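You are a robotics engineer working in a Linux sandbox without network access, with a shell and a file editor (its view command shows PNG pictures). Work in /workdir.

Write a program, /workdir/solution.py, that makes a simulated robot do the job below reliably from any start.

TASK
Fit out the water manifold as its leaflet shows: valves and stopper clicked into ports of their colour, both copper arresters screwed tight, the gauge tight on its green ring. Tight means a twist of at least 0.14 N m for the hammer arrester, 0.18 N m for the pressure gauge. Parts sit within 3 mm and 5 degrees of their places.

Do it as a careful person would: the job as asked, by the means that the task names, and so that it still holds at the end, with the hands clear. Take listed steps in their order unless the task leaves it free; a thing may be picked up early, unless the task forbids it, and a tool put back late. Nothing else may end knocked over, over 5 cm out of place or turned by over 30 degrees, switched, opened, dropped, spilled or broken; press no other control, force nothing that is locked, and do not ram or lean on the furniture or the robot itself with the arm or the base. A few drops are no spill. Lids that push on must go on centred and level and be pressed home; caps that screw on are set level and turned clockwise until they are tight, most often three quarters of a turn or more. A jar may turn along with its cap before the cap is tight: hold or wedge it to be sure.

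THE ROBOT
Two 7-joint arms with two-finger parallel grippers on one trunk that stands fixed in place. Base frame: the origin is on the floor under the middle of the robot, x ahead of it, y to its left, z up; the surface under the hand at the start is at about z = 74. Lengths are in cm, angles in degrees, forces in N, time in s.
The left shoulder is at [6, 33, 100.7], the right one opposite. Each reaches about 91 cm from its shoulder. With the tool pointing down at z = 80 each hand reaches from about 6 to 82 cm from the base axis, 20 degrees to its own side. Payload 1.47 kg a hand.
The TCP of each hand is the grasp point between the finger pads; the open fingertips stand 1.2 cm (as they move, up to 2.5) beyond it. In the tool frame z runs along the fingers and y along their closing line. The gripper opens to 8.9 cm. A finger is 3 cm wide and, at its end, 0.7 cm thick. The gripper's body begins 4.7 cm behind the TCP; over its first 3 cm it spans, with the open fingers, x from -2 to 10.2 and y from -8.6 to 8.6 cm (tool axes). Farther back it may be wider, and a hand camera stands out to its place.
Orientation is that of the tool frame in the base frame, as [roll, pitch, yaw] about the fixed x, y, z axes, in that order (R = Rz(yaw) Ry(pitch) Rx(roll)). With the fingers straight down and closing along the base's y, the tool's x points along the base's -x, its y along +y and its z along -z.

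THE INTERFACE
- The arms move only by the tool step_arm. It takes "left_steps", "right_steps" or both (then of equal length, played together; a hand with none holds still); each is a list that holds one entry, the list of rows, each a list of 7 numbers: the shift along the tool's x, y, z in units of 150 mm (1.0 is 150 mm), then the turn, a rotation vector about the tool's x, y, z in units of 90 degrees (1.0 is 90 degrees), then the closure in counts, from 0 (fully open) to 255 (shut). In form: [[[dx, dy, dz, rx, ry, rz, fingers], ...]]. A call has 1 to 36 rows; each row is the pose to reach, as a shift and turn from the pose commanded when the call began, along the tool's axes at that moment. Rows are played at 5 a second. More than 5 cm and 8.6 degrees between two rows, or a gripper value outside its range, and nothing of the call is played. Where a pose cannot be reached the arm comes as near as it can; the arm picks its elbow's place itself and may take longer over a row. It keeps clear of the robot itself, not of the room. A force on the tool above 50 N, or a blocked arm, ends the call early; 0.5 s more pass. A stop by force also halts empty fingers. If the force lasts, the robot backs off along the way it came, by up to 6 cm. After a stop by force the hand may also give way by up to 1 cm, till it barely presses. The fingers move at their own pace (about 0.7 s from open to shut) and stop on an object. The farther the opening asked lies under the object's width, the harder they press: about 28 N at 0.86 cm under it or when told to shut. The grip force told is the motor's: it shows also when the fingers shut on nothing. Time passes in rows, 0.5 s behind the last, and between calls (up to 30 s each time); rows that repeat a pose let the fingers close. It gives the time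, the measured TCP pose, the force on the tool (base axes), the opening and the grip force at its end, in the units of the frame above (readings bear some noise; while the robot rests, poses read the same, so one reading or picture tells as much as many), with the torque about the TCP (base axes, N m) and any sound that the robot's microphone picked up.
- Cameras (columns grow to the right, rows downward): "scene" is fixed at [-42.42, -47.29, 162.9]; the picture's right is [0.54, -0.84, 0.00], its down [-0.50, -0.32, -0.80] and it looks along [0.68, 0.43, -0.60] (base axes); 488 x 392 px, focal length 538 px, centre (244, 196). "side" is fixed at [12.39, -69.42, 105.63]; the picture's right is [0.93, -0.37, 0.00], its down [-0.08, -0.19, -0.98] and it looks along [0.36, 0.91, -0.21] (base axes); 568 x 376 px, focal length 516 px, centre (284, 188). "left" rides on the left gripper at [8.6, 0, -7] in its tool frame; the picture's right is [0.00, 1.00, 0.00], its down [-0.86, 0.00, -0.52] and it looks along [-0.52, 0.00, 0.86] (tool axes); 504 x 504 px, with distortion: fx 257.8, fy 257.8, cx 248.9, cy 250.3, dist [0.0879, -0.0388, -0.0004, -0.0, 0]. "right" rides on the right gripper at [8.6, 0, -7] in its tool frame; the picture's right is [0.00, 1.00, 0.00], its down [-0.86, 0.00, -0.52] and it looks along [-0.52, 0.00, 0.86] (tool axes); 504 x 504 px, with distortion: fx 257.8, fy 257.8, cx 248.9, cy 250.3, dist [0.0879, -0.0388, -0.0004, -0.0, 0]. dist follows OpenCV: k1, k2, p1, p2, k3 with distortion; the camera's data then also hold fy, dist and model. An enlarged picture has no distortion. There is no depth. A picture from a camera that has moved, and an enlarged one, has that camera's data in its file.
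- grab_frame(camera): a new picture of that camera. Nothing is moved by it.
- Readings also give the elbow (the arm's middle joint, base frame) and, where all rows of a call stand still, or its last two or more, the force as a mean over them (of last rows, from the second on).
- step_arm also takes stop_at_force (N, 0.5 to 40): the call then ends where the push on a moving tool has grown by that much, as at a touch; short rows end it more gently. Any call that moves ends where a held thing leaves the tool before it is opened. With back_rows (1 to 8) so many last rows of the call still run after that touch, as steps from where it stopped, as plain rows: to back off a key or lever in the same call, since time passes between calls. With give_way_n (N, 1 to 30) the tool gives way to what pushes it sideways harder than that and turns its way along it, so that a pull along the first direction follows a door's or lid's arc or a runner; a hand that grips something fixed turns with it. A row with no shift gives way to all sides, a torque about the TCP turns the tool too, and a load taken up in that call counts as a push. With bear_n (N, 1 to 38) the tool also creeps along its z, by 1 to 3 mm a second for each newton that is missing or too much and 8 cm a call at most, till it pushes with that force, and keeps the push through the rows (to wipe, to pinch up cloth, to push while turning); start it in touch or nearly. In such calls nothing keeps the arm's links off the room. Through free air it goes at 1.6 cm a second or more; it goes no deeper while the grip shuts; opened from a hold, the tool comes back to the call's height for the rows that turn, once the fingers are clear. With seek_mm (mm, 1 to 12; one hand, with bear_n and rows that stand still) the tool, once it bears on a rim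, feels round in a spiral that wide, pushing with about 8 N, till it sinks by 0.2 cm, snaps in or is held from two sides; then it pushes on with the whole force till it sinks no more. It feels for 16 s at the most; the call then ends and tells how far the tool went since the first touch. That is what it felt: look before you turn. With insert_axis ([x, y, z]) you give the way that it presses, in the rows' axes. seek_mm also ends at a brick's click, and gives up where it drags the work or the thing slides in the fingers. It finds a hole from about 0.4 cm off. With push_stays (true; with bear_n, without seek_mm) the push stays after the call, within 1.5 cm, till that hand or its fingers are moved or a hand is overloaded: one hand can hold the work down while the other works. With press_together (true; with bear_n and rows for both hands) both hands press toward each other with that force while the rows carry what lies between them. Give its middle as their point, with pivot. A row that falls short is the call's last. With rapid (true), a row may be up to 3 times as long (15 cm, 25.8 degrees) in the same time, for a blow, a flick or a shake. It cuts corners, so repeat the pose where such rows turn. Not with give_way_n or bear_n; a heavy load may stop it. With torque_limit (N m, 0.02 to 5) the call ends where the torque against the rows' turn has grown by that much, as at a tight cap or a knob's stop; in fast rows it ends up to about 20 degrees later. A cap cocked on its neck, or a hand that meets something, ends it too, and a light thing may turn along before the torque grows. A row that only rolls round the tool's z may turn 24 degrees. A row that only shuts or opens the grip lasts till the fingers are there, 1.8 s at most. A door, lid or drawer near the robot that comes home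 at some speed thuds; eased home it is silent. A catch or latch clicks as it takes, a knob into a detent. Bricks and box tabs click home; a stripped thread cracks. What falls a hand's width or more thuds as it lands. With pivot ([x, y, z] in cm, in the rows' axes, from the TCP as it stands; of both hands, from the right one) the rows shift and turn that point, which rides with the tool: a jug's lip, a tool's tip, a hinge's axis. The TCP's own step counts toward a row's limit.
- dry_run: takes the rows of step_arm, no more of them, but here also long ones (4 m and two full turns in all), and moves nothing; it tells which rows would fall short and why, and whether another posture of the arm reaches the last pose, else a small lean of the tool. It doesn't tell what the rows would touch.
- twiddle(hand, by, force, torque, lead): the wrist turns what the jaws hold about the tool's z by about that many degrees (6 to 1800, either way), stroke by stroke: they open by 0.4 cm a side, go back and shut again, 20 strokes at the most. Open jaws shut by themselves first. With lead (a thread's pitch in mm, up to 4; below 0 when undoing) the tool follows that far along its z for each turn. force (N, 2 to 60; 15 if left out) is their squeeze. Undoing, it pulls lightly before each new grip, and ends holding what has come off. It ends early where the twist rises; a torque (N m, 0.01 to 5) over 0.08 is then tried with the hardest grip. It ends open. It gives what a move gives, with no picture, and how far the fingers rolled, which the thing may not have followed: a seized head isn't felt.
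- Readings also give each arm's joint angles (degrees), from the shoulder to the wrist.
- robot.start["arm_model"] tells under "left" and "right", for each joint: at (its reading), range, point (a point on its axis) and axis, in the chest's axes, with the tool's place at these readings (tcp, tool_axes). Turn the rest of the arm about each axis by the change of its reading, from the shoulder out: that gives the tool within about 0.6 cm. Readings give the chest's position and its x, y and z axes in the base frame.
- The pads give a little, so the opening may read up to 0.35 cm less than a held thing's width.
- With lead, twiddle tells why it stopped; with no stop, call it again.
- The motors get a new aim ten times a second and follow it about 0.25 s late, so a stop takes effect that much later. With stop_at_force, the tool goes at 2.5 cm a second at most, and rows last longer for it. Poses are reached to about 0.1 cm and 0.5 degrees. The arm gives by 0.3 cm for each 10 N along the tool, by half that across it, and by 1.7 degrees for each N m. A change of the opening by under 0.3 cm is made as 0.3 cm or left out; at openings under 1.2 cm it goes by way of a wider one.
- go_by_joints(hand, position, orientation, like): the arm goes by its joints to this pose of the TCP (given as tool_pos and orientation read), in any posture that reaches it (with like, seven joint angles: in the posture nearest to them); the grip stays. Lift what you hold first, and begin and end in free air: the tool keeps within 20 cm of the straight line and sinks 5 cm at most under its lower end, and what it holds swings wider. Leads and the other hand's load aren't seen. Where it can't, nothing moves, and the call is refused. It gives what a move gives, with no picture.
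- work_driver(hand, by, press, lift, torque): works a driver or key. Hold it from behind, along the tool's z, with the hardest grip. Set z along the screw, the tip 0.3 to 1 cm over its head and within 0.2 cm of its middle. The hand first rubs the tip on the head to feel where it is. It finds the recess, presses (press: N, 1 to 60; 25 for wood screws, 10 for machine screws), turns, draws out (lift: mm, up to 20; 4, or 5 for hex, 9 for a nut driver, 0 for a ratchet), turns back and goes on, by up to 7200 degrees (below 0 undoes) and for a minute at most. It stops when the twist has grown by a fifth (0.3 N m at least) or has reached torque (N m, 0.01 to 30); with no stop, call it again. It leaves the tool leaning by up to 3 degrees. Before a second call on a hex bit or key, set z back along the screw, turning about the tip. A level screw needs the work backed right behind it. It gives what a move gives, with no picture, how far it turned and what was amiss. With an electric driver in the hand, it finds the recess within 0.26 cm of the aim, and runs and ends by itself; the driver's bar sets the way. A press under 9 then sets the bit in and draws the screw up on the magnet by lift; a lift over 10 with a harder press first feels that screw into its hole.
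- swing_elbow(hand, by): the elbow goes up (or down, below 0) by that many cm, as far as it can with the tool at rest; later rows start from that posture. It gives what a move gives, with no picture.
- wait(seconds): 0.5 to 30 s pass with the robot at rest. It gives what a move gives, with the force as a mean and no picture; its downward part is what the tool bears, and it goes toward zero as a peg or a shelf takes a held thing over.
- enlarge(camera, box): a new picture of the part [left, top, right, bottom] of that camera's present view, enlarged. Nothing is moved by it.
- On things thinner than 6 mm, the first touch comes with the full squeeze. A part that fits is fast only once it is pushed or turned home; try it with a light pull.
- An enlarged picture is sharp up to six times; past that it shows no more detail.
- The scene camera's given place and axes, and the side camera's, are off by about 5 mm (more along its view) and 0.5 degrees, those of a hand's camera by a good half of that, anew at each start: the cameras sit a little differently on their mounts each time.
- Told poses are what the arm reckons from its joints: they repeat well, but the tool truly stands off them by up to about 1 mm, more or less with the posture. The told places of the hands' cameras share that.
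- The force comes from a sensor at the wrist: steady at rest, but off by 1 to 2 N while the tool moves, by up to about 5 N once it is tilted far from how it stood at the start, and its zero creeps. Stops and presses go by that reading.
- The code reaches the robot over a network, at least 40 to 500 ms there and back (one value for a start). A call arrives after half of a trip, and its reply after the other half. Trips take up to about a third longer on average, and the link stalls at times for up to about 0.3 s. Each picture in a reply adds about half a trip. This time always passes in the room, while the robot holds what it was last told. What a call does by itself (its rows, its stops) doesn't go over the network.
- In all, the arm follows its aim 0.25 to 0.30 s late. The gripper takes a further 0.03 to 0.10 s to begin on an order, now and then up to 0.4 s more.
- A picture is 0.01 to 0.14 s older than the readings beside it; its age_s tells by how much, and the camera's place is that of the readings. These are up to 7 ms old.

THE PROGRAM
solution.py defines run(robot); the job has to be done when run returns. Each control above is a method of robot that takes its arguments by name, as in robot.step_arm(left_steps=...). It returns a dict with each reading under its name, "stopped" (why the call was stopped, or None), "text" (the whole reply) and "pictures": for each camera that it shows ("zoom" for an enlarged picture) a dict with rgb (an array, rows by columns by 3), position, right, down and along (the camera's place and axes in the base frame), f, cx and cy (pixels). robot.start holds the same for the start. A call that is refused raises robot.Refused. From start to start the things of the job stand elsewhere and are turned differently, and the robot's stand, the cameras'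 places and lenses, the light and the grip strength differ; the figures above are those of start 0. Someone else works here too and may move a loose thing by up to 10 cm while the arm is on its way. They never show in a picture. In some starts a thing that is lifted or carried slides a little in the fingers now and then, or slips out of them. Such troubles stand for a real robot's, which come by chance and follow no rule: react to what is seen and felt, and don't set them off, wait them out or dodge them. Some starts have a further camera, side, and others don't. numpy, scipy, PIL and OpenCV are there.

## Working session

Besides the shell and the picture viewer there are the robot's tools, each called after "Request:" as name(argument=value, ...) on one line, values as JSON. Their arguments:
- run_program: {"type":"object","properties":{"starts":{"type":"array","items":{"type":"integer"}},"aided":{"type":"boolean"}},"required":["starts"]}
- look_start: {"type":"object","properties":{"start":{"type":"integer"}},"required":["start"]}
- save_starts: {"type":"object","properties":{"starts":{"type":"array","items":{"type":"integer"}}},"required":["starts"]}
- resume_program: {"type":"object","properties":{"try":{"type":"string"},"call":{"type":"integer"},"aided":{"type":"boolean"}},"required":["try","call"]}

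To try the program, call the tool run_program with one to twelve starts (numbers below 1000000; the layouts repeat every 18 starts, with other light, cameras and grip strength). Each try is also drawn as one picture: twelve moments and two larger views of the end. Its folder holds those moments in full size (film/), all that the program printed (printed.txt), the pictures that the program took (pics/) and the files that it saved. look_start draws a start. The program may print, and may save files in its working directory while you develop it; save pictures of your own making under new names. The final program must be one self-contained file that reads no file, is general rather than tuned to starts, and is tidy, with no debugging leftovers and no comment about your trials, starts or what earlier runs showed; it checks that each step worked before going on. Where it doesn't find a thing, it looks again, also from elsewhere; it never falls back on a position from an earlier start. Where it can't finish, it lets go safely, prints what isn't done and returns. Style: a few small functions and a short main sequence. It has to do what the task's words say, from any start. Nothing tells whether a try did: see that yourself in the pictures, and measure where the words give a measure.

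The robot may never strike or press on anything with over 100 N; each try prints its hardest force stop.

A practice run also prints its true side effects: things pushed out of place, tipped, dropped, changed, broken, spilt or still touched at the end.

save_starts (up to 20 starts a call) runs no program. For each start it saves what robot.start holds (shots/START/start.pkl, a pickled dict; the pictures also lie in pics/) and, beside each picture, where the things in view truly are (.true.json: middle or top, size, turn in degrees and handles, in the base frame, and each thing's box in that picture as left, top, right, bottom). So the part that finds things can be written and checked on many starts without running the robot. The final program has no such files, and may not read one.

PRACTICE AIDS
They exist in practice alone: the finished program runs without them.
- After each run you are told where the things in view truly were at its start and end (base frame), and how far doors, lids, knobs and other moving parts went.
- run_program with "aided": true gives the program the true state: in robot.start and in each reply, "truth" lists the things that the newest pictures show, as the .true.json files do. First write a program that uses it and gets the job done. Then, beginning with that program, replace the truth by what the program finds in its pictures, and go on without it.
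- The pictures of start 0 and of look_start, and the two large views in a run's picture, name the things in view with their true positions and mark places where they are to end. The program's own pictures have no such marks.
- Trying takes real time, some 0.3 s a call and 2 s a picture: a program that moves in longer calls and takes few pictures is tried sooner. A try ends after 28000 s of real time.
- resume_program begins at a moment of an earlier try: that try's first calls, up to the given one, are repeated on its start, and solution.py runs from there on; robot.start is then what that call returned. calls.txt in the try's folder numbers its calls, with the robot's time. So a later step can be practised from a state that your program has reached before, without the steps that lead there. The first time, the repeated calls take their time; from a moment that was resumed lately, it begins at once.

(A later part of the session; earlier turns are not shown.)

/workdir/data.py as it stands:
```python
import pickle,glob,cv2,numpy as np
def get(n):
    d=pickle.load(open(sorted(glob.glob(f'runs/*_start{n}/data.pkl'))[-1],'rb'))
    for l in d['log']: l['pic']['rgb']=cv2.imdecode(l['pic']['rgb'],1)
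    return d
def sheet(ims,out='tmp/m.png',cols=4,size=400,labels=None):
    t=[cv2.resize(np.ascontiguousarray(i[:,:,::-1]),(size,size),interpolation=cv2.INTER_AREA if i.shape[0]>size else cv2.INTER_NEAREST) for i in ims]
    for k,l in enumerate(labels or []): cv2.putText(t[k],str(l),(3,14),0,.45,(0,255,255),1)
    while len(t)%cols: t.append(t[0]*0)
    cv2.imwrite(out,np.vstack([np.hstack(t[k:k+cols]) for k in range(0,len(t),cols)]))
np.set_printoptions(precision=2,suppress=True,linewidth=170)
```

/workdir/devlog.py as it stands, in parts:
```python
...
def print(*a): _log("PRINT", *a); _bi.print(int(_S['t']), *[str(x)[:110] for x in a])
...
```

```bash
cd /workdir && ls runs/032_start108 runs/032_start108/film && cat runs/032_start1*/printed.txt | head -40; python -c "
from PIL import Image
print(Image.open('runs/032_start108/film.png').size)"
```

```text
runs/032_start108:
calls.txt
film
film.png
pics
printed.txt
solution.py

runs/032_start108/film:
00_0s.png
01_38s.png
02_87s.png
03_132s.png
04_221s.png
05_315s.png
06_496s.png
07_681s.png
08_842s.png
09_988s.png
10_1219s.png
11_1364s.png
red valve, attempt 1: no clear way for the arm
red valve, attempt 2: no clear way for the arm
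blue valve, attempt 1: the fingers met something at the blue valve
blue valve, attempt 1: the blue valve slipped out of the fingers
blue valve, attempt 1: the blue valve did not go in
arrester, attempt 1: the arrester slipped out of the fingers
red valve, attempt 1: the red valve slipped out of the fingers
blue valve, attempt 1: it is not home
red valve, attempt 1: the red valve slipped out of the fingers
stopper, attempt 1: the stopper slipped out of the fingers
stopper, attempt 1: the stopper can't be seated from this grip
stopper, attempt 2: the stopper slipped out of the fingers
blue valve, attempt 1: it is not home
blue valve, attempt 2: the blue valve did not come free
blue valve, attempt 1: the fingers met something at the blue valve
(1280, 1000)
```

View /workdir/runs/032_start123/film.png

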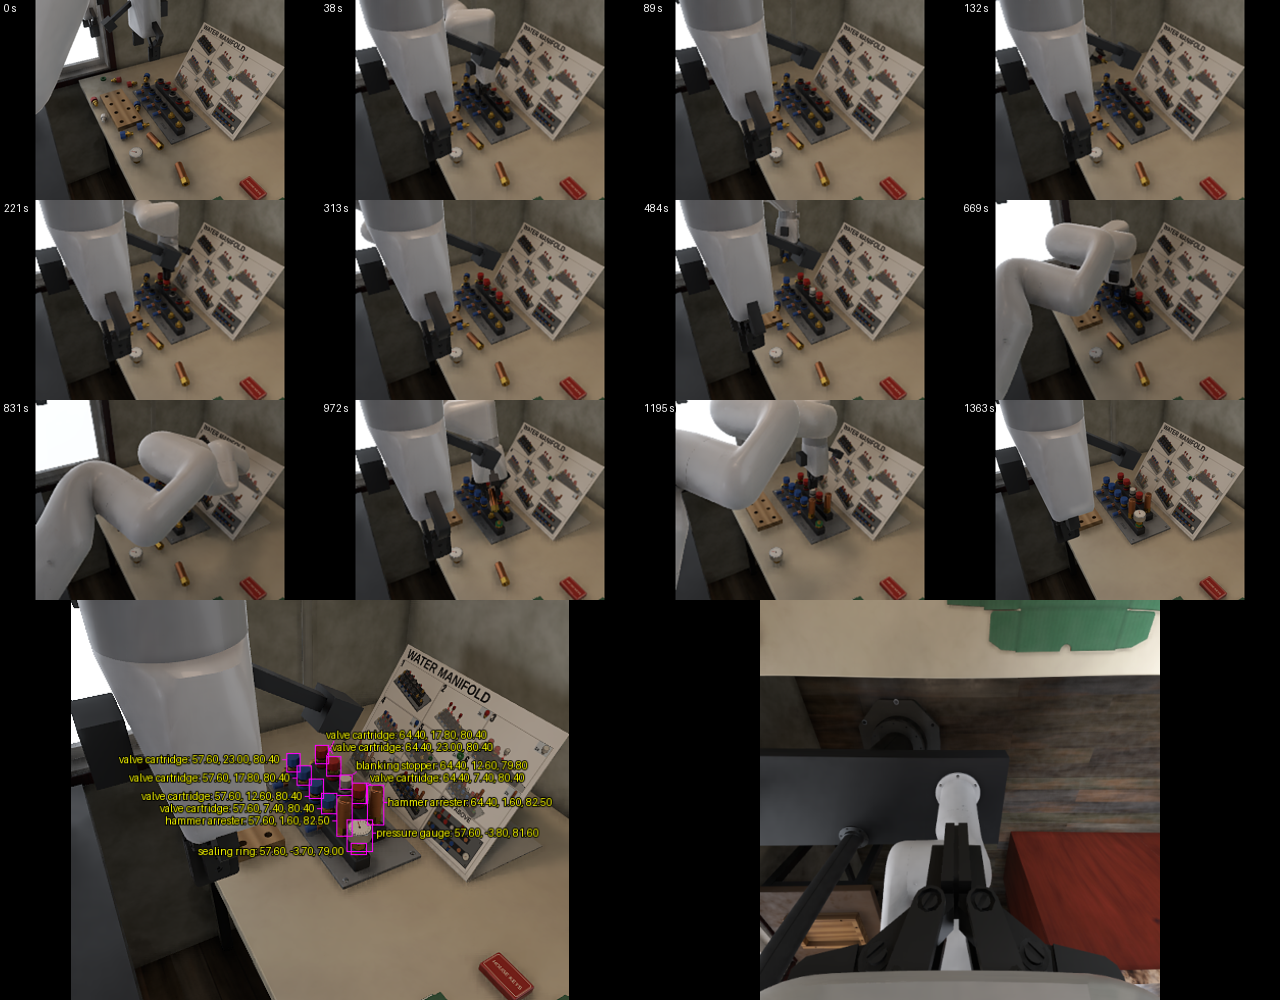

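```bash
cd /workdir && tail -45 runs/032_start123/calls.txt | cut -c1-220 | head -24; python - <<'E'
from PIL import Image
import glob
ims=[]
for d in sorted(glob.glob('runs/032_start*')):
    f=sorted(glob.glob(d+'/film/*.png'))[-1]
    im=Image.open(f).convert('RGB'); print(d, im.size); ims.append(im)
W=400;H=320
m=Image.new('RGB',(W*4,H*3))
for k,im in enumerate(ims): m.paste(im.resize((W,H)),(W*(k%4),H*(k//4)))
m.save('tmp/ends.png')
E
```

```text
720 1295.7 s step_arm
721 1297.0 s step_arm
722 1298.7 s step_arm
723 1300.8 s step_arm
724 1302.5 s step_arm
725 1303.8 s step_arm
726 1305.5 s step_arm
727 1307.1 s step_arm
728 1308.8 s step_arm
729 1309.9 s step_arm
730 1311.6 s step_arm
731 1313.7 s step_arm
732 1315.4 s step_arm
733 1316.5 s step_arm
734 1318.3 s step_arm
735 1320.2 s step_arm
736 1321.8 s step_arm
737 1323.0 s step_arm
738 1324.7 s step_arm
739 1326.3 s step_arm
740 1328.0 s step_arm
741 1329.1 s step_arm
742 1330.8 s step_arm
743 1332.4 s step_arm
runs/032_start108 (640, 400)
runs/032_start109 (640, 400)
runs/032_start111 (640, 400)
runs/032_start114 (640, 400)
runs/032_start116 (640, 400)
runs/032_start117 (640, 400)
runs/032_start118 (640, 400)
runs/032_start119 (640, 400)
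runs/032_start122 (640, 400)
runs/032_start123 (640, 400)
```

View /workdir/tmp/ends.png

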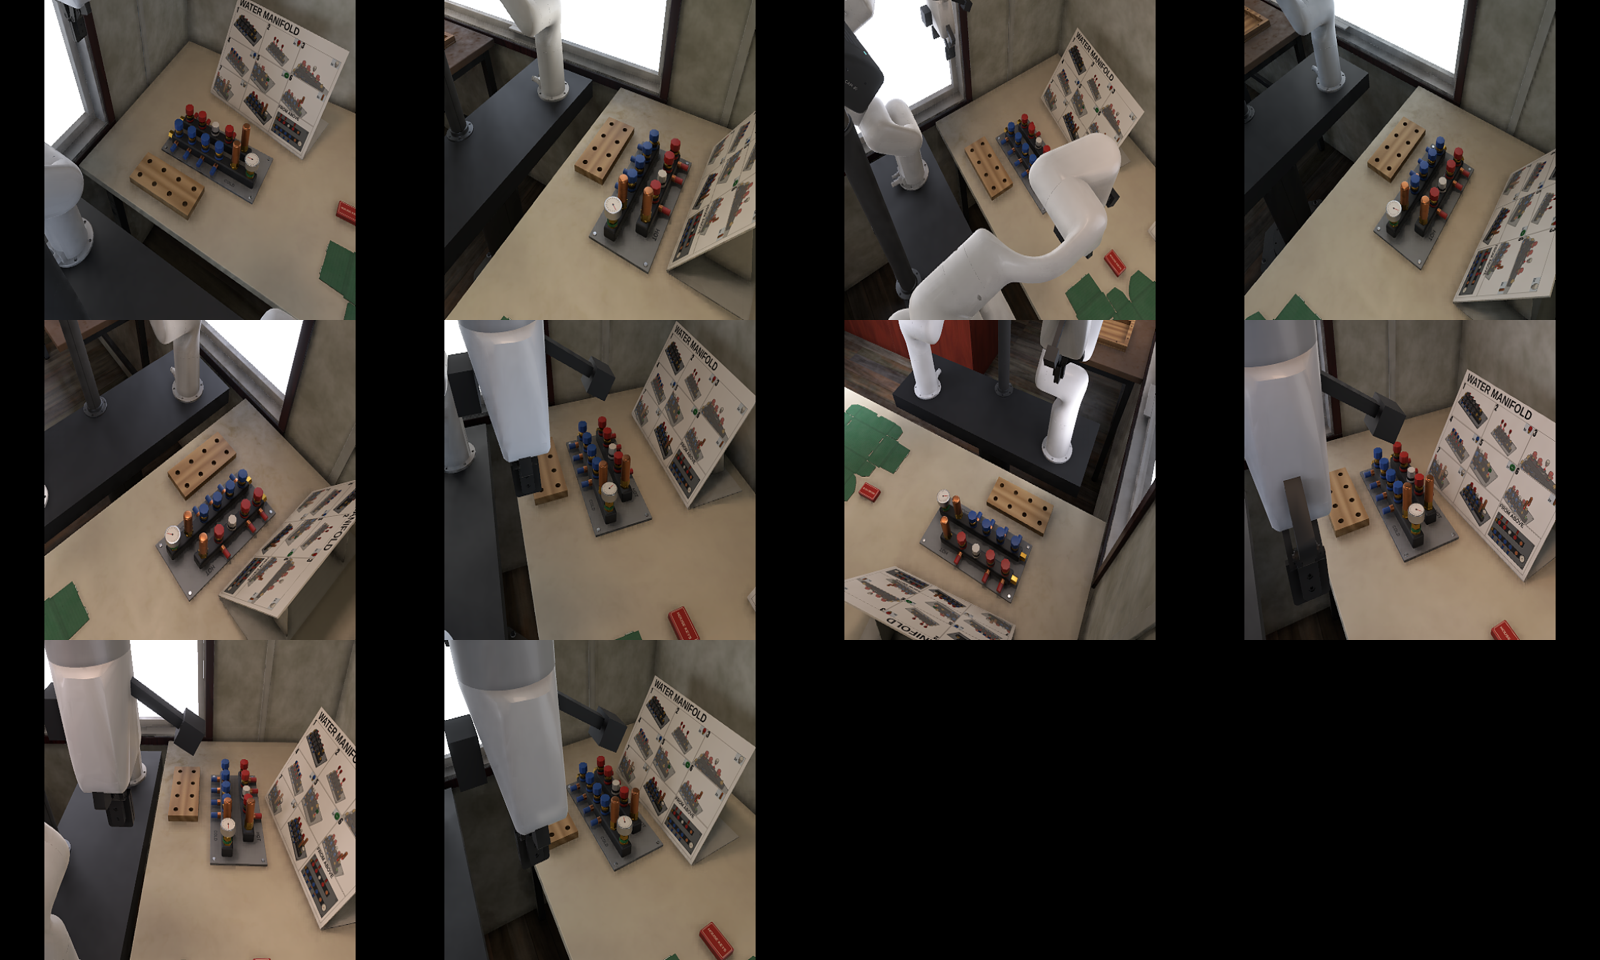

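Request:
run_program(starts=[9002,18004,27005,36007,45012,54013,63016,72017,81015,90001])

```text
start 9002: the program ran to its end; ended at 1244 s after 667 calls; force stops 3, the hardest at 50 N; side effects: none; picture: runs/033_start9002/film.png
truly, at the start (base frame, cm): sealing ring middle [52.5, -11.8, 74.4], turned 159.0 degrees; valve cartridge middle [30.9, 13.5, 75.4], turned 47.0 degrees; valve cartridge middle [34.2, 5.1, 75.3], turned 126.0 degrees; valve cartridge middle [48.3, -0.9, 76.2], turned 0.0 degrees; blanking stopper middle [29.5, 21.9, 75.2], turned -142.0 degrees; valve cartridge middle [49.5, 37.9, 75.3], turned 143.0 degrees; valve cartridge middle [48.0, 25.5, 76.2], turned -133.0 degrees; valve cartridge middle [39.9, 42.8, 75.4], turned 1.0 degrees; valve cartridge middle [42.0, -2.5, 75.4], turned 82.0 degrees; hammer arrester middle [28.7, -1.3, 75.2], turned 90.0 degrees; hammer arrester middle [35.4, -9.1, 75.3], turned -91.0 degrees; pressure gauge middle [44.4, -18.5, 76.2], turned 34.0 degrees; valve block middle [38.3, 18.5, 75.0], turned -90.0 degrees; green mailer left inner wall middle [45.0, -34.1, 74.1], turned to 0.0 degrees (shut 90.0, open 0.0); green mailer left wall top middle [45.0, -37.5, 74.1], turned to 0.0 degrees (shut 90.0, open 0.0); key tin middle [60.0, -34.0, 74.8], turned -87.0 degrees
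truly, at the end (base frame, cm): sealing ring middle [52.7, -3.8, 79.0], turned 159.0 degrees; valve cartridge middle [52.6, 17.8, 80.4], turned 91.0 degrees; valve cartridge middle [59.4, 17.8, 80.4], turned 111.0 degrees; valve cartridge middle [52.6, 7.4, 80.4], turned -119.0 degrees; blanking stopper middle [59.4, 12.6, 79.8], turned 166.0 degrees; valve cartridge middle [59.4, 7.4, 80.4], turned 88.0 degrees; valve cartridge middle [52.6, 23.0, 80.4], turned -97.0 degrees; valve cartridge middle [52.6, 12.6, 80.4], turned -68.0 degrees; valve cartridge middle [59.4, 23.0, 80.4], turned 166.0 degrees; hammer arrester middle [59.4, 1.6, 82.5], turned 147.0 degrees; hammer arrester middle [52.6, 1.6, 82.5], turned 178.0 degrees; pressure gauge middle [52.6, -3.8, 81.6], turned 87.0 degrees
truly, parts that move: green mailer left inner wall turns from 90 (shut) to 0 (open) degrees: 0 at the start, 0 to 0 on the way, 0 at the end; green mailer left wall top turns from 90 (shut) to 0 (open) degrees: 0 at the start, 0 to 0 on the way, 0 at the end; green mailer left outer wall turns from 90 (shut) to 0 (open) degrees: -0 at the start, -0 to -0 on the way, -0 at the end; green mailer left front ear turns from 90 (shut) to 0 (open) degrees: -0 at the start, -0 to -0 on the way, -0 at the end; green mailer left back ear turns from 90 (shut) to 0 (open) degrees: 0 at the start, 0 to 0 on the way, 0 at the end

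start 18004: the program ran to its end; ended at 1143 s after 681 calls; force stops 0; side effects: none; picture: runs/033_start18004/film.png
truly, at the start (base frame, cm): sealing ring middle [32.2, 0.7, 74.4], turned -67.0 degrees; valve cartridge middle [37.7, 8.1, 76.2], turned -102.0 degrees; valve cartridge middle [36.0, 15.5, 75.3], turned -180.0 degrees; valve cartridge middle [43.0, -8.9, 75.3], turned 111.0 degrees; blanking stopper middle [35.5, 34.7, 75.2], turned -168.0 degrees; valve cartridge middle [29.6, 7.0, 75.3], turned -1.0 degrees; valve cartridge middle [34.8, 44.5, 75.4], turned 109.0 degrees; valve cartridge middle [43.3, 39.0, 75.4], turned 177.0 degrees; valve cartridge middle [38.5, 20.6, 77.1], turned 64.0 degrees; hammer arrester middle [20.0, 21.6, 75.3], turned -177.0 degrees; hammer arrester middle [20.3, 11.7, 75.3], turned -178.0 degrees; pressure gauge middle [25.4, -8.8, 76.2], turned 63.0 degrees; leaflet middle [71.8, 11.0, 87.3], turned -97.0 degrees; key tin middle [50.0, -29.0, 74.8], turned -87.0 degrees; valve block middle [28.3, 23.5, 75.0], turned -90.0 degrees; green mailer left inner wall middle [35.0, -29.1, 74.1], turned to 0.0 degrees (shut 90.0, open 0.0)
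truly, at the end (base frame, cm): sealing ring middle [42.6, 1.3, 79.0], turned -53.0 degrees; valve cartridge middle [42.6, 28.0, 80.4], turned -97.0 degrees; valve cartridge middle [49.4, 12.4, 80.4], turned -37.0 degrees; valve cartridge middle [42.6, 22.8, 80.4], turned -135.0 degrees; blanking stopper middle [49.4, 17.6, 79.8], turned 179.0 degrees; valve cartridge middle [49.4, 22.8, 80.4], turned -63.0 degrees; valve cartridge middle [42.6, 12.4, 80.4], turned -59.0 degrees; valve cartridge middle [42.6, 17.6, 80.4], turned -121.0 degrees; valve cartridge middle [49.4, 28.0, 80.4], turned 66.0 degrees; hammer arrester middle [42.6, 6.6, 82.5], turned 160.0 degrees; hammer arrester middle [49.4, 6.6, 82.5], turned 175.0 degrees; pressure gauge middle [42.6, 1.2, 81.6], turned 116.0 degrees; green mailer left front ear middle [26.0, -36.9, 74.1], turned to -0.0 degrees (shut 90.0, open 0.0); valve block middle [28.3, 23.5, 75.0], turned -90.0 degrees; green mailer left wall top middle [35.0, -32.5, 74.1], turned to 0.0 degrees (shut 90.0, open 0.0); green mailer left outer wall middle [35.0, -36.0, 74.1], turned to -0.0 degrees (shut 90.0, open 0.0)
truly, parts that move: green mailer left inner wall turns from 90 (shut) to 0 (open) degrees: 0 at the start, 0 to 0 on the way, 0 at the end; green mailer left wall top turns from 90 (shut) to 0 (open) degrees: 0 at the start, 0 to 0 on the way, 0 at the end; green mailer left outer wall turns from 90 (shut) to 0 (open) degrees: -0 at the start, -0 to -0 on the way, -0 at the end; green mailer left back ear turns from 90 (shut) to 0 (open) degrees: 0 at the start, 0 to 0 on the way, 0 at the end; green mailer left front ear turns from 90 (shut) to 0 (open) degrees: -0 at the start, -0 to -0 on the way, -0 at the end

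start 27005: the program ran to its end; ended at 1255 s after 725 calls; force stops 1, the hardest at 50 N; side effects: none; picture: runs/033_start27005/film.png
truly, at the start (base frame, cm): sealing ring middle [37.0, 36.1, 74.4], turned -93.0 degrees; valve cartridge middle [50.5, 25.8, 76.0], turned -111.0 degrees; valve cartridge middle [50.5, 20.6, 75.3], turned 97.0 degrees; valve cartridge middle [53.8, 3.9, 77.1], turned 94.0 degrees; blanking stopper middle [36.5, 4.2, 75.2], turned -171.0 degrees; valve cartridge middle [43.2, 39.8, 75.3], turned 116.0 degrees; valve cartridge middle [40.6, 21.3, 76.9], turned -132.0 degrees; valve cartridge middle [53.0, -17.0, 75.4], turned 116.0 degrees; valve cartridge middle [51.5, 33.2, 75.3], turned -141.0 degrees; hammer arrester middle [55.3, 40.2, 75.3], turned 15.0 degrees; hammer arrester middle [49.0, -6.4, 75.3], turned -24.0 degrees; pressure gauge middle [42.9, -2.4, 76.2], turned -89.0 degrees; valve block middle [43.3, 18.5, 75.0], turned -90.0 degrees
truly, at the end (base frame, cm): sealing ring middle [57.5, -3.7, 79.0], turned 162.0 degrees; valve cartridge middle [57.6, 17.8, 80.4], turned 172.0 degrees; valve cartridge middle [64.4, 7.4, 80.4], turned -171.0 degrees; valve cartridge middle [57.6, 23.0, 80.4], turned 126.0 degrees; blanking stopper middle [64.4, 12.6, 79.8], turned -67.0 degrees; valve cartridge middle [64.4, 17.8, 80.4], turned 89.0 degrees; valve cartridge middle [57.6, 7.4, 80.4], turned -176.0 degrees; valve cartridge middle [57.6, 12.6, 80.4], turned -74.0 degrees; valve cartridge middle [64.4, 23.0, 80.4], turned 98.0 degrees; hammer arrester middle [64.4, 1.6, 82.5], turned -20.0 degrees; hammer arrester middle [57.6, 1.6, 82.5], turned -4.0 degrees; pressure gauge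 middle [57.6, -3.8, 81.6], turned -39.0 degrees
truly, parts that move: green mailer left inner wall turns from 90 (shut) to 0 (open) degrees: 0 at the start, 0 to 0 on the way, 0 at the end; green mailer left wall top turns from 90 (shut) to 0 (open) degrees: 0 at the start, 0 to 0 on the way, 0 at the end; green mailer left front ear turns from 90 (shut) to 0 (open) degrees: -0 at the start, -0 to -0 on the way, -0 at the end; green mailer left outer wall turns from 90 (shut) to 0 (open) degrees: -0 at the start, -0 to -0 on the way, -0 at the end
stopper, attempt 1: the stopper was not gripped well

start 36007: the program ran to its end; ended at 1284 s after 729 calls; force stops 0; side effects: none; picture: runs/033_start36007/film.png
truly, at the start (base frame, cm): sealing ring middle [37.1, -5.3, 74.4], turned 17.0 degrees; valve cartridge middle [48.7, 39.1, 75.4], turned -141.0 degrees; valve cartridge middle [36.7, 36.9, 75.3], turned 140.0 degrees; valve cartridge middle [41.2, 8.7, 75.4], turned 127.0 degrees; blanking stopper middle [34.3, -13.9, 75.2], turned -21.0 degrees; valve cartridge middle [26.5, 17.7, 75.4], turned 56.0 degrees; valve cartridge middle [34.8, 3.5, 75.4], turned 95.0 degrees; valve cartridge middle [28.6, 2.6, 75.4], turned -147.0 degrees; valve cartridge middle [40.1, 26.6, 75.4], turned -93.0 degrees; hammer arrester middle [45.7, -17.2, 75.3], turned 72.0 degrees; hammer arrester middle [28.9, -14.6, 75.3], turned 1.0 degrees; pressure gauge middle [29.8, -6.0, 76.2], turned 115.0 degrees; valve block middle [33.3, 18.5, 75.0], turned -90.0 degrees; green mailer left inner wall middle [40.0, -34.1, 74.1], turned to 0.0 degrees (shut 90.0, open 0.0); green mailer left wall top middle [40.0, -37.5, 74.1], turned to 0.0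 degrees (shut 90.0, open 0.0); key tin middle [55.0, -34.0, 74.8], turned -87.0 degrees
truly, at the end (base frame, cm): sealing ring middle [47.6, -3.7, 79.0], turned 32.0 degrees; valve cartridge middle [47.6, 23.0, 80.4], turned -23.0 degrees; valve cartridge middle [54.4, 7.4, 80.4], turned 37.0 degrees; valve cartridge middle [47.6, 12.6, 80.4], turned -81.0 degrees; blanking stopper middle [54.4, 12.6, 79.8], turned 164.0 degrees; valve cartridge middle [54.4, 17.8, 80.4], turned -134.0 degrees; valve cartridge middle [47.6, 7.4, 80.4], turned -134.0 degrees; valve cartridge middle [47.6, 17.8, 80.4], turned -119.0 degrees; valve cartridge middle [54.4, 23.0, 80.4], turned -128.0 degrees; hammer arrester middle [47.6, 1.6, 82.5], turned 71.0 degrees; hammer arrester middle [54.4, 1.6, 82.5], turned 70.0 degrees; pressure gauge middle [47.6, -3.8, 81.6], turned 153.0 degrees
truly, parts that move: green mailer left inner wall turns from 90 (shut) to 0 (open) degrees: 0 at the start, 0 to 0 on the way, 0 at the end; green mailer left wall top turns from 90 (shut) to 0 (open) degrees: 0 at the start, 0 to 0 on the way, 0 at the end; green mailer left outer wall turns from 90 (shut) to 0 (open) degrees: -0 at the start, -0 to -0 on the way, -0 at the end; green mailer left front ear turns from 90 (shut) to 0 (open) degrees: -0 at the start, -0 to -0 on the way, -0 at the end; green mailer left back ear turns from 90 (shut) to 0 (open) degrees: 0 at the start, 0 to 0 on the way, 0 at the end; green mailer left lid wing turns from 90 (shut) to 0 (open) degrees: 0 at the start, 0 to 0 on the way, 0 at the end
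gauge, attempt 1: the gauge was not gripped well

start 45012: the program ran to its end; ended at 1340 s after 690 calls; force stops 1, the hardest at 50 N; side effects: none; picture: runs/033_start45012/film.png
truly, at the start (base frame, cm): sealing ring middle [22.5, 3.1, 74.4], turned 116.0 degrees; valve cartridge middle [23.3, 0.6, 75.3], turned -26.0 degrees; valve cartridge middle [35.3, 36.5, 75.3], turned -74.0 degrees; valve cartridge middle [38.8, -6.0, 76.2], turned -38.0 degrees; blanking stopper middle [24.0, -16.3, 75.2], turned -164.0 degrees; valve cartridge middle [28.0, 40.7, 75.3], turned -169.0 degrees; valve cartridge middle [39.4, 4.0, 77.1], turned -3.0 degrees; valve cartridge middle [20.2, 31.9, 75.4], turned 118.0 degrees; valve cartridge middle [32.4, -15.0, 75.4], turned -110.0 degrees; hammer arrester middle [35.2, 8.9, 75.3], turned -11.0 degrees; hammer arrester middle [30.7, -0.4, 75.3], turned -147.0 degrees; pressure gauge middle [44.9, -16.1, 76.2], turned -36.0 degrees; key tin middle [50.0, -34.0, 74.8], turned -87.0 degrees; green mailer left inner wall middle [35.0, -34.1, 74.1], turned to 0.0 degrees (shut 90.0, open 0.0); valve block middle [28.3, 18.5, 75.0], turned -90.0 degrees; green mailer left wall top middle [35.0, -37.5, 74.1], turned to 0.0 degrees (shut 90.0, open 0.0)
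truly, at the end (base frame, cm): sealing ring middle [42.6, -3.7, 79.0], turned 72.0 degrees; valve cartridge middle [42.6, 12.6, 80.4], turned -157.0 degrees; valve cartridge middle [49.4, 17.8, 80.4], turned -38.0 degrees; valve cartridge middle [42.6, 23.0, 80.4], turned -88.0 degrees; blanking stopper middle [49.4, 12.6, 79.8], turned 178.0 degrees; valve cartridge middle [49.4, 7.4, 80.4], turned 81.0 degrees; valve cartridge middle [42.6, 17.8, 80.4], turned 29.0 degrees; valve cartridge middle [42.6, 7.4, 80.4], turned -60.0 degrees; valve cartridge middle [49.4, 23.0, 80.4], turned -62.0 degrees; hammer arrester middle [42.6, 1.6, 82.5], turned -157.0 degrees; hammer arrester middle [49.4, 1.6, 82.5], turned -139.0 degrees; pressure gauge middle [42.6, -3.8, 81.6], turned 1.0 degrees; green mailer left front ear middle [26.0, -41.9, 74.1], turned to -0.0 degrees (shut 90.0, open 0.0); green mailer left inner wall middle [35.0, -34.1, 74.1], turned to 0.0 degrees (shut 90.0, open 0.0)
truly, parts that move: green mailer left inner wall turns from 90 (shut) to 0 (open) degrees: 0 at the start, 0 to 0 on the way, 0 at the end; green mailer left wall top turns from 90 (shut) to 0 (open) degrees: 0 at the start, 0 to 0 on the way, 0 at the end; green mailer left back ear turns from 90 (shut) to 0 (open) degrees: 0 at the start, 0 to 0 on the way, 0 at the end; green mailer left front ear turns from 90 (shut) to 0 (open) degrees: -0 at the start, -0 to -0 on the way, -0 at the end; green mailer left outer wall turns from 90 (shut) to 0 (open) degrees: -0 at the start, -0 to -0 on the way, -0 at the end

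start 54013: the program ran to its end; ended at 1544 s after 768 calls; force stops 0; side effects: none; picture: runs/033_start54013/film.png
truly, at the start (base frame, cm): sealing ring middle [24.2, -3.6, 74.4], turned 177.0 degrees; valve cartridge middle [34.4, 47.0, 75.4], turned -2.0 degrees; valve cartridge middle [50.3, 36.1, 75.3], turned 19.0 degrees; valve cartridge middle [27.9, 5.4, 75.3], turned -109.0 degrees; blanking stopper middle [36.7, 37.4, 75.2], turned 120.0 degrees; valve cartridge middle [36.1, 10.3, 75.5], turned 122.0 degrees; valve cartridge middle [48.2, 44.7, 75.4], turned -134.0 degrees; valve cartridge middle [25.5, 40.3, 75.4], turned -126.0 degrees; valve cartridge middle [18.8, 11.7, 75.4], turned -123.0 degrees; hammer arrester middle [34.1, -10.9, 75.3], turned 142.0 degrees; hammer arrester middle [23.4, -9.9, 75.3], turned 41.0 degrees; pressure gauge middle [35.2, -1.8, 76.2], turned -14.0 degrees; leaflet middle [70.8, 25.2, 87.3], turned -78.0 degrees; valve block middle [28.3, 23.5, 75.0], turned -90.0 degrees; key tin middle [50.0, -29.0, 74.8], turned -87.0 degrees; green mailer left inner wall middle [35.0, -29.1, 74.1], turned to 0.0 degrees (shut 90.0, open 0.0)
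truly, at the end (base frame, cm): sealing ring middle [42.5, 1.2, 79.0], turned -153.0 degrees; valve cartridge middle [42.6, 28.0, 80.4], turned -128.0 degrees; valve cartridge middle [49.4, 28.0, 80.4], turned -89.0 degrees; valve cartridge middle [42.6, 12.4, 80.4], turned -74.0 degrees; blanking stopper middle [49.4, 17.6, 79.8], turned -149.0 degrees; valve cartridge middle [49.4, 12.4, 80.4], turned -37.0 degrees; valve cartridge middle [42.6, 22.8, 80.4], turned -99.0 degrees; valve cartridge middle [42.6, 17.6, 80.4], turned -157.0 degrees; valve cartridge middle [49.4, 22.8, 80.4], turned -106.0 degrees; hammer arrester middle [49.4, 6.6, 82.5], turned -169.0 degrees; hammer arrester middle [42.6, 6.6, 82.5], turned 147.0 degrees; pressure gauge middle [42.6, 1.2, 81.6], turned -81.0 degrees; green mailer left front ear middle [26.0, -36.9, 74.1], turned to -0.0 degrees (shut 90.0, open 0.0); valve block middle [28.3, 23.5, 75.0], turned -90.0 degrees; green mailer left wall top middle [35.0, -32.5, 74.1], turned to 0.0 degrees (shut 90.0, open 0.0); green mailer left outer wall middle [35.0, -36.0, 74.1], turned to -0.0 degrees (shut 90.0, open 0.0)
truly, parts that move: green mailer left inner wall turns from 90 (shut) to 0 (open) degrees: 0 at the start, 0 to 0 on the way, 0 at the end; green mailer left front ear turns from 90 (shut) to 0 (open) degrees: -0 at the start, -0 to -0 on the way, -0 at the end; green mailer left wall top turns from 90 (shut) to 0 (open) degrees: 0 at the start, 0 to 0 on the way, 0 at the end; green mailer left outer wall turns from 90 (shut) to 0 (open) degrees: -0 at the start, -0 to -0 on the way, -0 at the end
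red valve, attempt 1: the fingers met something at the red valve
red valve, attempt 2: the fingers met something at the red valve
red valve, attempt 3: the fingers met something at the red valve
red valve, attempt 4: the fingers met something at the red valve
red valve, attempt 5: the fingers met something at the red valve
red valve, attempt 6: the fingers met something at the red valve

start 63016: the program ran to its end; ended at 1668 s after 777 calls; force stops 1, the hardest at 50 N; side effects: none; picture: runs/033_start63016/film.png
truly, at the start (base frame, cm): sealing ring middle [45.6, -2.6, 74.4], turned -87.0 degrees; valve cartridge middle [61.0, 20.2, 75.4], turned -116.0 degrees; valve cartridge middle [45.2, 7.5, 75.3], turned 167.0 degrees; valve cartridge middle [60.6, 14.4, 75.3], turned 166.0 degrees; blanking stopper middle [49.3, 34.4, 75.2], turned -132.0 degrees; valve cartridge middle [57.4, 5.0, 75.4], turned 177.0 degrees; valve cartridge middle [44.7, 14.2, 75.4], turned 162.0 degrees; valve cartridge middle [64.7, 28.1, 75.8], turned 62.0 degrees; valve cartridge middle [59.9, 39.2, 75.4], turned 166.0 degrees; hammer arrester middle [56.9, -3.7, 75.3], turned -7.0 degrees; hammer arrester middle [50.6, 3.2, 75.3], turned -8.0 degrees; pressure gauge middle [58.3, -12.1, 76.2], turned 13.0 degrees; valve block middle [53.3, 18.5, 75.0], turned -90.0 degrees
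truly, at the end (base frame, cm): sealing ring middle [67.7, -3.7, 79.0], turned 18.0 degrees; valve cartridge middle [67.6, 23.0, 80.4], turned 173.0 degrees; valve cartridge middle [74.4, 17.8, 80.4], turned -156.0 degrees; valve cartridge middle [67.6, 7.4, 80.4], turned 53.0 degrees; blanking stopper middle [74.4, 12.6, 79.8], turned 172.0 degrees; valve cartridge middle [74.4, 7.4, 80.4], turned -111.0 degrees; valve cartridge middle [67.6, 12.6, 80.4], turned -119.0 degrees; valve cartridge middle [67.6, 17.8, 80.4], turned -126.0 degrees; valve cartridge middle [74.4, 23.0, 80.4], turned -118.0 degrees; hammer arrester middle [67.6, 1.6, 82.5], turned -5.0 degrees; hammer arrester middle [74.4, 1.6, 82.5], turned 24.0 degrees; pressure gauge middle [67.6, -3.8, 81.6], turned 49.0 degrees; side window middle [-10.0, 55.6, 108.5], slid to -0.0 (shut 0.0, open 30.0)
truly, parts that move: side window slides from 0 (shut) to 300 (open) mm: -0 at the start, -0 to -0 on the way, -0 at the end; green mailer left inner wall turns from 90 (shut) to 0 (open) degrees: 0 at the start, 0 to 0 on the way, 0 at the end; green mailer left wall top turns from 90 (shut) to 0 (open) degrees: 0 at the start, 0 to 0 on the way, 0 at the end; green mailer left front ear turns from 90 (shut) to 0 (open) degrees: -0 at the start, -0 to -0 on the way, -0 at the end; green mailer left outer wall turns from 90 (shut) to 0 (open) degrees: -0 at the start, -0 to -0 on the way, -0 at the end; green mailer left back ear turns from 90 (shut) to 0 (open) degrees: 0 at the start, 0 to 0 on the way, 0 at the end
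blue valve, attempt 1: the blue valve slipped out of the fingers
blue valve, attempt 2: the blue valve slipped out of the fingers
arrester, attempt 1: the arrester slipped out of the fingers
arrester, attempt 2: the arrester was not gripped well

start 72017: the program ran to its end; ended at 1212 s after 690 calls; force stops 0; side effects: none; picture: runs/033_start72017/film.png
truly, at the start (base frame, cm): sealing ring middle [49.2, -5.0, 74.4], turned -112.0 degrees; valve cartridge middle [41.1, 43.7, 75.4], turned 39.0 degrees; valve cartridge middle [53.6, 15.3, 77.1], turned 115.0 degrees; valve cartridge middle [59.7, -15.3, 75.3], turned 32.0 degrees; blanking stopper middle [35.8, 11.4, 75.2], turned 8.0 degrees; valve cartridge middle [54.9, 31.5, 75.3], turned 5.0 degrees; valve cartridge middle [39.5, 37.1, 75.4], turned 35.0 degrees; valve cartridge middle [46.4, 35.5, 75.4], turned -105.0 degrees; valve cartridge middle [50.1, 9.4, 75.4], turned 120.0 degrees; hammer arrester middle [41.1, 0.4, 75.3], turned 90.0 degrees; hammer arrester middle [48.2, -21.6, 75.3], turned 8.0 degrees; pressure gauge middle [38.7, -5.9, 76.2], turned -157.0 degrees; valve block middle [43.3, 18.5, 75.0], turned -90.0 degrees; green mailer left inner wall middle [50.0, -34.1, 74.1], turned to 0.0 degrees (shut 90.0, open 0.0); green mailer left wall top middle [50.0, -37.5, 74.1], turned to 0.0 degrees (shut 90.0, open 0.0); key tin middle [65.0, -34.0, 74.8], turned -87.0 degrees
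truly, at the end (base frame, cm): sealing ring middle [57.5, -3.7, 79.0], turned -113.0 degrees; valve cartridge middle [57.6, 23.0, 80.4], turned -119.0 degrees; valve cartridge middle [64.4, 23.0, 80.4], turned 113.0 degrees; valve cartridge middle [57.6, 12.6, 80.4], turned -103.0 degrees; blanking stopper middle [64.4, 12.6, 79.8], turned -90.0 degrees; valve cartridge middle [64.4, 17.8, 80.4], turned -119.0 degrees; valve cartridge middle [57.6, 7.4, 80.4], turned -76.0 degrees; valve cartridge middle [57.6, 17.8, 80.4], turned 111.0 degrees; valve cartridge middle [64.4, 7.4, 80.4], turned -112.0 degrees; hammer arrester middle [64.4, 1.6, 82.5], turned 70.0 degrees; hammer arrester middle [57.6, 1.6, 82.5], turned 40.0 degrees; pressure gauge middle [57.6, -3.8, 81.6], turned 135.0 degrees
truly, parts that move: green mailer left inner wall turns from 90 (shut) to 0 (open) degrees: 0 at the start, 0 to 0 on the way, 0 at the end; green mailer left wall top turns from 90 (shut) to 0 (open) degrees: 0 at the start, 0 to 0 on the way, 0 at the end; green mailer left front ear turns from 90 (shut) to 0 (open) degrees: -0 at the start, -0 to -0 on the way, -0 at the end; green mailer left outer wall turns from 90 (shut) to 0 (open) degrees: -0 at the start, -0 to -0 on the way, -0 at the end; green mailer left back ear turns from 90 (shut) to 0 (open) degrees: 0 at the start, 0 to 0 on the way, 0 at the end; green mailer left lid wing turns from 90 (shut) to 0 (open) degrees: 0 at the start, 0 to 0 on the way, 0 at the end
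arrester, attempt 1: the arrester was not gripped well

start 81015: the program ran to its end; ended at 1281 s after 727 calls; force stops 0; side effects: none; picture: runs/033_start81015/film.png
truly, at the start (base frame, cm): sealing ring middle [44.2, 43.3, 74.4], turned -176.0 degrees; valve cartridge middle [40.1, 3.4, 75.4], turned -14.0 degrees; valve cartridge middle [48.9, 38.2, 75.3], turned 151.0 degrees; valve cartridge middle [62.0, 33.0, 75.3], turned -130.0 degrees; blanking stopper middle [35.5, 15.5, 75.2], turned -114.0 degrees; valve cartridge middle [54.4, 31.9, 75.3], turned 83.0 degrees; valve cartridge middle [47.2, 4.7, 75.4], turned -9.0 degrees; valve cartridge middle [49.8, 15.6, 75.3], turned 162.0 degrees; valve cartridge middle [35.3, 26.5, 75.4], turned -91.0 degrees; hammer arrester middle [49.0, -19.9, 75.3], turned 167.0 degrees; hammer arrester middle [47.7, -3.9, 75.3], turned -172.0 degrees; pressure gauge middle [38.9, -8.0, 76.2], turned -87.0 degrees; valve block middle [43.3, 18.5, 75.0], turned -90.0 degrees
truly, at the end (base frame, cm): sealing ring middle [57.7, -3.8, 79.0], turned 109.0 degrees; valve cartridge middle [57.6, 23.0, 80.4], turned 104.0 degrees; valve cartridge middle [64.4, 7.4, 80.4], turned 91.0 degrees; valve cartridge middle [57.6, 12.6, 80.4], turned -119.0 degrees; blanking stopper middle [64.4, 12.6, 79.8], turned 157.0 degrees; valve cartridge middle [64.4, 23.0, 80.4], turned 24.0 degrees; valve cartridge middle [57.6, 17.8, 80.4], turned -158.0 degrees; valve cartridge middle [57.6, 7.4, 80.4], turned -82.0 degrees; valve cartridge middle [64.4, 17.8, 80.4], turned -102.0 degrees; hammer arrester middle [64.4, 1.6, 82.5], turned -154.0 degrees; hammer arrester middle [57.6, 1.6, 82.5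], turned -139.0 degrees; pressure gauge middle [57.6, -3.8, 81.6], turned -154.0 degrees
truly, parts that move: green mailer left inner wall turns from 90 (shut) to 0 (open) degrees: 0 at the start, 0 to 0 on the way, 0 at the end; green mailer left wall top turns from 90 (shut) to 0 (open) degrees: 0 at the start, 0 to 0 on the way, 0 at the end; green mailer left front ear turns from 90 (shut) to 0 (open) degrees: -0 at the start, -0 to -0 on the way, -0 at the end; green mailer left outer wall turns from 90 (shut) to 0 (open) degrees: -0 at the start, -0 to -0 on the way, -0 at the end
blue valve, attempt 1: the fingers met something at the blue valve
blue valve, attempt 2: the fingers met something at the blue valve

start 90001: the program ran to its end; ended at 1389 s after 726 calls; force stops 1, the hardest at 50 N; side effects: none; picture: runs/033_start90001/film.png
truly, at the start (base frame, cm): sealing ring middle [41.9, -8.5, 74.4], turned -89.0 degrees; valve cartridge middle [54.5, 35.2, 75.4], turned -41.0 degrees; valve cartridge middle [39.7, 32.5, 75.3], turned 71.0 degrees; valve cartridge middle [33.2, -2.1, 75.3], turned -144.0 degrees; blanking stopper middle [50.0, 41.5, 75.2], turned 161.0 degrees; valve cartridge middle [46.2, 24.4, 75.5], turned -166.0 degrees; valve cartridge middle [48.3, -1.2, 76.2], turned -16.0 degrees; valve cartridge middle [41.1, 43.5, 75.4], turned -144.0 degrees; valve cartridge middle [31.2, 22.9, 75.3], turned 173.0 degrees; hammer arrester middle [41.4, 1.5, 77.9], turned -100.0 degrees; hammer arrester middle [48.9, -15.3, 75.3], turned -119.0 degrees; pressure gauge middle [34.3, -10.8, 76.2], turned 47.0 degrees; valve block middle [38.3, 18.5, 75.0], turned -90.0 degrees; green mailer left inner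 wall middle [45.0, -34.1, 74.1], turned to 0.0 degrees (shut 90.0, open 0.0); green mailer left wall top middle [45.0, -37.5, 74.1], turned to 0.0 degrees (shut 90.0, open 0.0); green mailer left outer wall middle [45.0, -41.0, 74.1], turned to -0.0 degrees (shut 90.0, open 0.0)
truly, at the end (base frame, cm): sealing ring middle [52.6, -3.7, 79.0], turned -74.0 degrees; valve cartridge middle [52.6, 17.8, 80.4], turned 66.0 degrees; valve cartridge middle [59.4, 7.4, 80.4], turned 127.0 degrees; valve cartridge middle [52.6, 23.0, 80.4], turned -105.0 degrees; blanking stopper middle [59.4, 12.6, 79.8], turned 165.0 degrees; valve cartridge middle [59.4, 23.0, 80.4], turned -156.0 degrees; valve cartridge middle [52.6, 7.4, 80.4], turned -113.0 degrees; valve cartridge middle [52.6, 12.6, 80.4], turned -52.0 degrees; valve cartridge middle [59.4, 17.8, 80.4], turned -81.0 degrees; hammer arrester middle [59.4, 1.6, 82.5], turned -44.0 degrees; hammer arrester middle [52.6, 1.6, 82.5], turned 161.0 degrees; pressure gauge middle [52.6, -3.8, 81.6], turned 100.0 degrees
truly, parts that move: green mailer left inner wall turns from 90 (shut) to 0 (open) degrees: 0 at the start, 0 to 0 on the way, 0 at the end; green mailer left wall top turns from 90 (shut) to 0 (open) degrees: 0 at the start, 0 to 0 on the way, 0 at the end; green mailer left outer wall turns from 90 (shut) to 0 (open) degrees: -0 at the start, -0 to -0 on the way, -0 at the end; green mailer left front ear turns from 90 (shut) to 0 (open) degrees: -0 at the start, -0 to -0 on the way, -0 at the end
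```

```bash
cd /workdir && ls runs/033_start54013/film; ls runs/033_start54013/pics | grep png | head -120 | tr '\n' ' '; cat pp.py; grep -n enlarge runs/033_start54013/calls.txt | head -90 | awk '{print $2}' | tr '\n' ' '
```

```text
00_0s.png
01_50s.png
02_90s.png
03_154s.png
04_247s.png
05_386s.png
06_531s.png
07_736s.png
08_909s.png
09_1122s.png
10_1312s.png
11_1544s.png
000_left.png 000_right.png 000_scene.png 000_side.png 001_zoom.png 002_zoom.png 006_zoom.png 009_zoom.png 011_zoom.png 014_zoom.png 018_zoom.png 020_zoom.png 023_zoom.png 026_zoom.png 038_zoom.png 040_zoom.png 043_zoom.png 045_zoom.png 048_zoom.png 050_zoom.png 053_zoom.png 055_zoom.png 058_zoom.png 060_zoom.png 063_zoom.png 065_zoom.png 068_zoom.png 070_zoom.png 073_zoom.png 075_zoom.png 078_zoom.png 080_zoom.png 083_zoom.png 085_zoom.png 089_zoom.png 102_zoom.png 103_zoom.png 130_zoom.png 132_zoom.png 137_zoom.png 148_zoom.png 150_zoom.png 173_zoom.png 176_zoom.png 179_zoom.png 185_zoom.png 187_zoom.png 189_zoom.png 191_zoom.png 199_zoom.png 201_zoom.png 204_zoom.png 206_zoom.png 214_zoom.png 216_zoom.png 218_zoom.png 220_zoom.png 228_zoom.png 230_zoom.png 232_zoom.png 235_zoom.png 243_zoom.png 245_zoom.png 247_zoom.png 249_zoom.png 257_zoom.png 259_zoom.png 261_zoom.png 263_zoom.png 277_zoom.png 280_zoom.png 283_zoom.png 293_zoom.png 294_zoom.png 317_zoom.png 319_zoom.png 322_zoom.png 331_zoom.png 332_zoom.png 355_zoom.png 357_zoom.png 361_zoom.png 372_zoom.png 374_zoom.png 378_zoom.png 386_zoom.png 387_zoom.png 410_zoom.png 412_zoom.png 415_zoom.png 428_zoom.png 430_zoom.png 433_zoom.png 441_zoom.png 442_zoom.png 465_zoom.png 467_zoom.png 470_zoom.png 483_zoom.png 485_zoom.png 488_zoom.png 496_zoom.png 497_zoom.png 518_zoom.png 520_zoom.png 523_zoom.png 532_zoom.png 533_zoom.png 557_zoom.png 559_zoom.png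 562_zoom.png 570_zoom.png 571_zoom.png 582_zoom.png 584_zoom.png 586_zoom.png 588_zoom.png 591_zoom.png 608_zoom.png 609_zoom.png """pp.py run_dir picnumbers... -> tmp/m.png"""
import sys,glob,cv2,re
from data import sheet
r=sys.argv[1]; F=sorted(glob.glob(f'runs/{r}/pics/*_zoom.png'),key=lambda f:int(re.findall(r'(\d+)_zoom',f)[0]))
ns=[int(a) for a in sys.argv[2:]]
sheet([cv2.imread(F[n-1])[:,:,::-1] for n in ns],cols=min(4,len(ns)),size=340,labels=ns)
0.2 0.7 7.2 10.8 13.9 17.5 24.3 27.4 30.8 37.9 56.0 58.1 62.9 64.9 69.1 71.1 76.5 79.6 83.8 86.0 90.0 92.1 96.7 99.6 104.5 108.6 113.2 116.2 120.3 123.3 132.2 153.4 153.9 196.5 198.8 208.6 228.5 229.0 274.0 276.4 283.7 294.6 296.9 299.6 301.7 322.4 325.3 327.4 329.3 350.3 352.7 355.2 357.4 378.2 380.4 383.4 386.3 407.8 410.1 413.4 415.4 436.0 438.1 441.1 443.1 475.3 477.6 486.2 505.2 505.7 547.6 550.5 556.3 575.8 576.3 615.2 618.0 626.1 651.0 654.3 660.2 680.4 680.9 722.0 725.2 730.9 757.9 759.9 766.3 785.2 
```

View /workdir/runs/033_start54013/film.png

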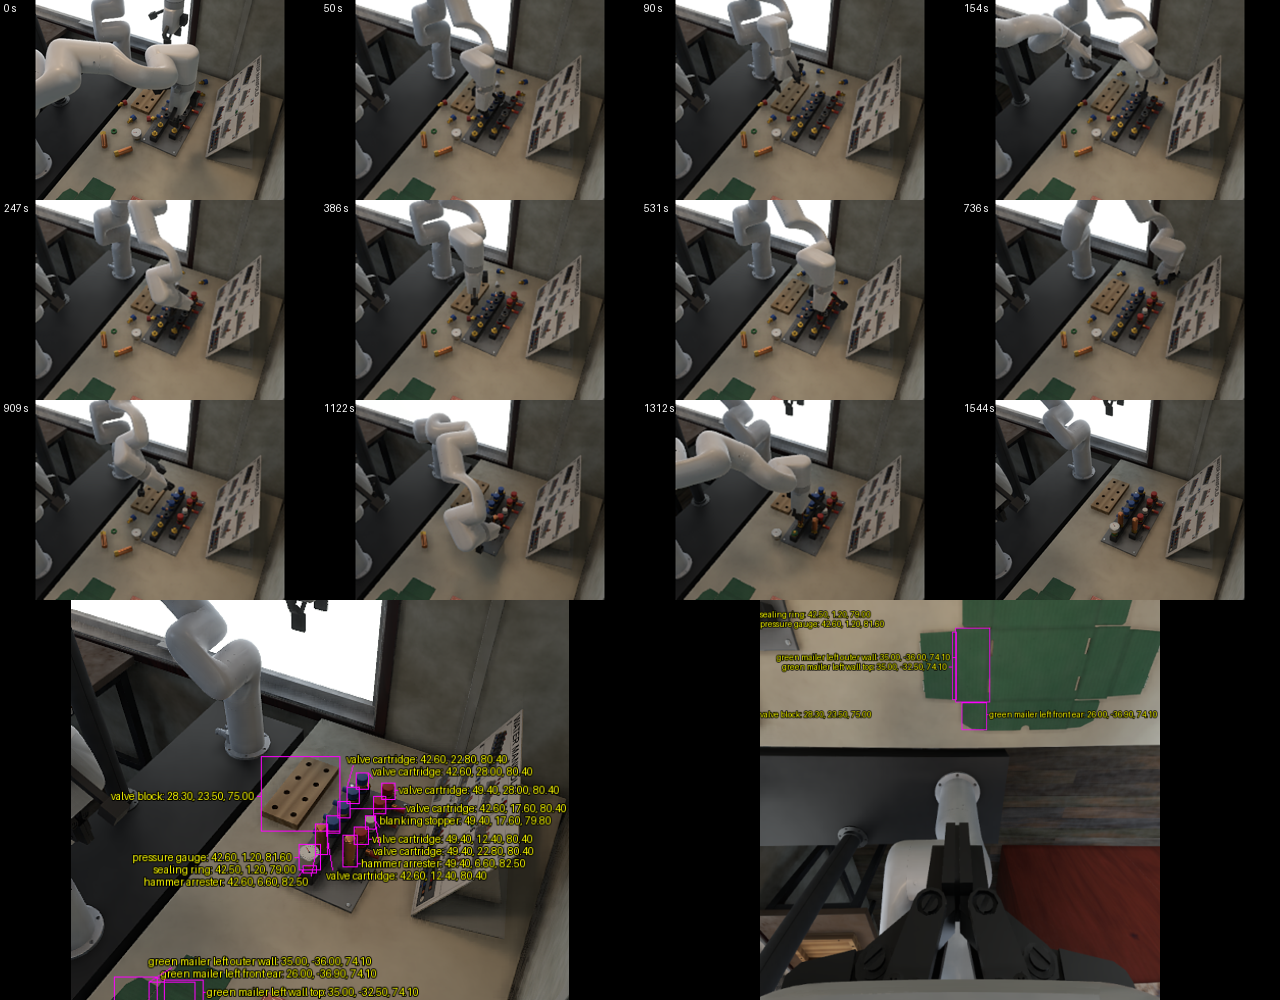

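```bash
cd /workdir && python pp.py 033_start54013 39 40 41 44 45 49 53 57 61 65 66 67 && sed -n 172,282p runs/033_start54013/calls.txt | awk '{printf "%s:%s:%s ", $1,$2,substr($4,1,2)}'
```

```text
172:345.0:st 173:346.9:st 174:348.6:go 175:350.0:st 176:350.3:en 177:352.4:go 178:352.7:en 179:354.8:go 180:355.2:en 181:357.1:go 182:357.4:en 183:361.6:st 184:366.2:go 185:371.4:st 186:373.3:st 187:376.4:go 188:377.9:st 189:378.2:en 190:380.1:go 191:380.4:en 192:383.1:go 193:383.4:en 194:385.9:go 195:386.3:en 196:390.4:st 197:396.3:go 198:401.5:st 199:403.4:st 200:406.0:go 201:407.4:st 202:407.8:en 203:409.8:go 204:410.1:en 205:413.0:go 206:413.4:en 207:415.1:go 208:415.4:en 209:419.4:st 210:424.0:go 211:429.3:st 212:431.2:st 213:434.2:go 214:435.7:st 215:436.0:en 216:437.8:go 217:438.1:en 218:440.7:go 219:441.1:en 220:442.8:go 221:443.1:en 222:447.1:st 223:448.3:go 224:453.4:st 225:454.7:st 226:456.4:st 227:458.0:st 228:463.2:go 229:468.7:st 230:470.0:st 231:472.0:st 232:473.5:go 233:475.0:st 234:475.3:en 235:477.3:go 236:477.6:en 237:481.5:st 238:485.8:go 239:486.2:en 240:491.6:st 241:492.9:st 242:494.5:st 243:496.2:st 244:498.5:go 245:500.2:go 246:502.8:go 247:504.9:go 248:505.2:en 249:505.7:en 250:509.1:go 251:510.8:go 252:515.8:st 253:519.7:st 254:521.4:st 255:523.4:st 256:525.0:st 257:527.5:go 258:530.8:st 259:531.9:st 260:533.0:st 261:534.0:st 262:535.1:st 263:536.2:st 264:537.3:st 265:538.4:st 266:539.5:st 267:540.5:st 268:542.0:st 269:544.6:go 270:547.2:st 271:547.6:en 272:550.2:go 273:550.5:en 274:554.2:st 275:556.0:go 276:556.3:en 277:561.6:st 278:562.9:st 279:564.6:st 280:566.3:st 281:569.8:go 282:572.8:go 
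```

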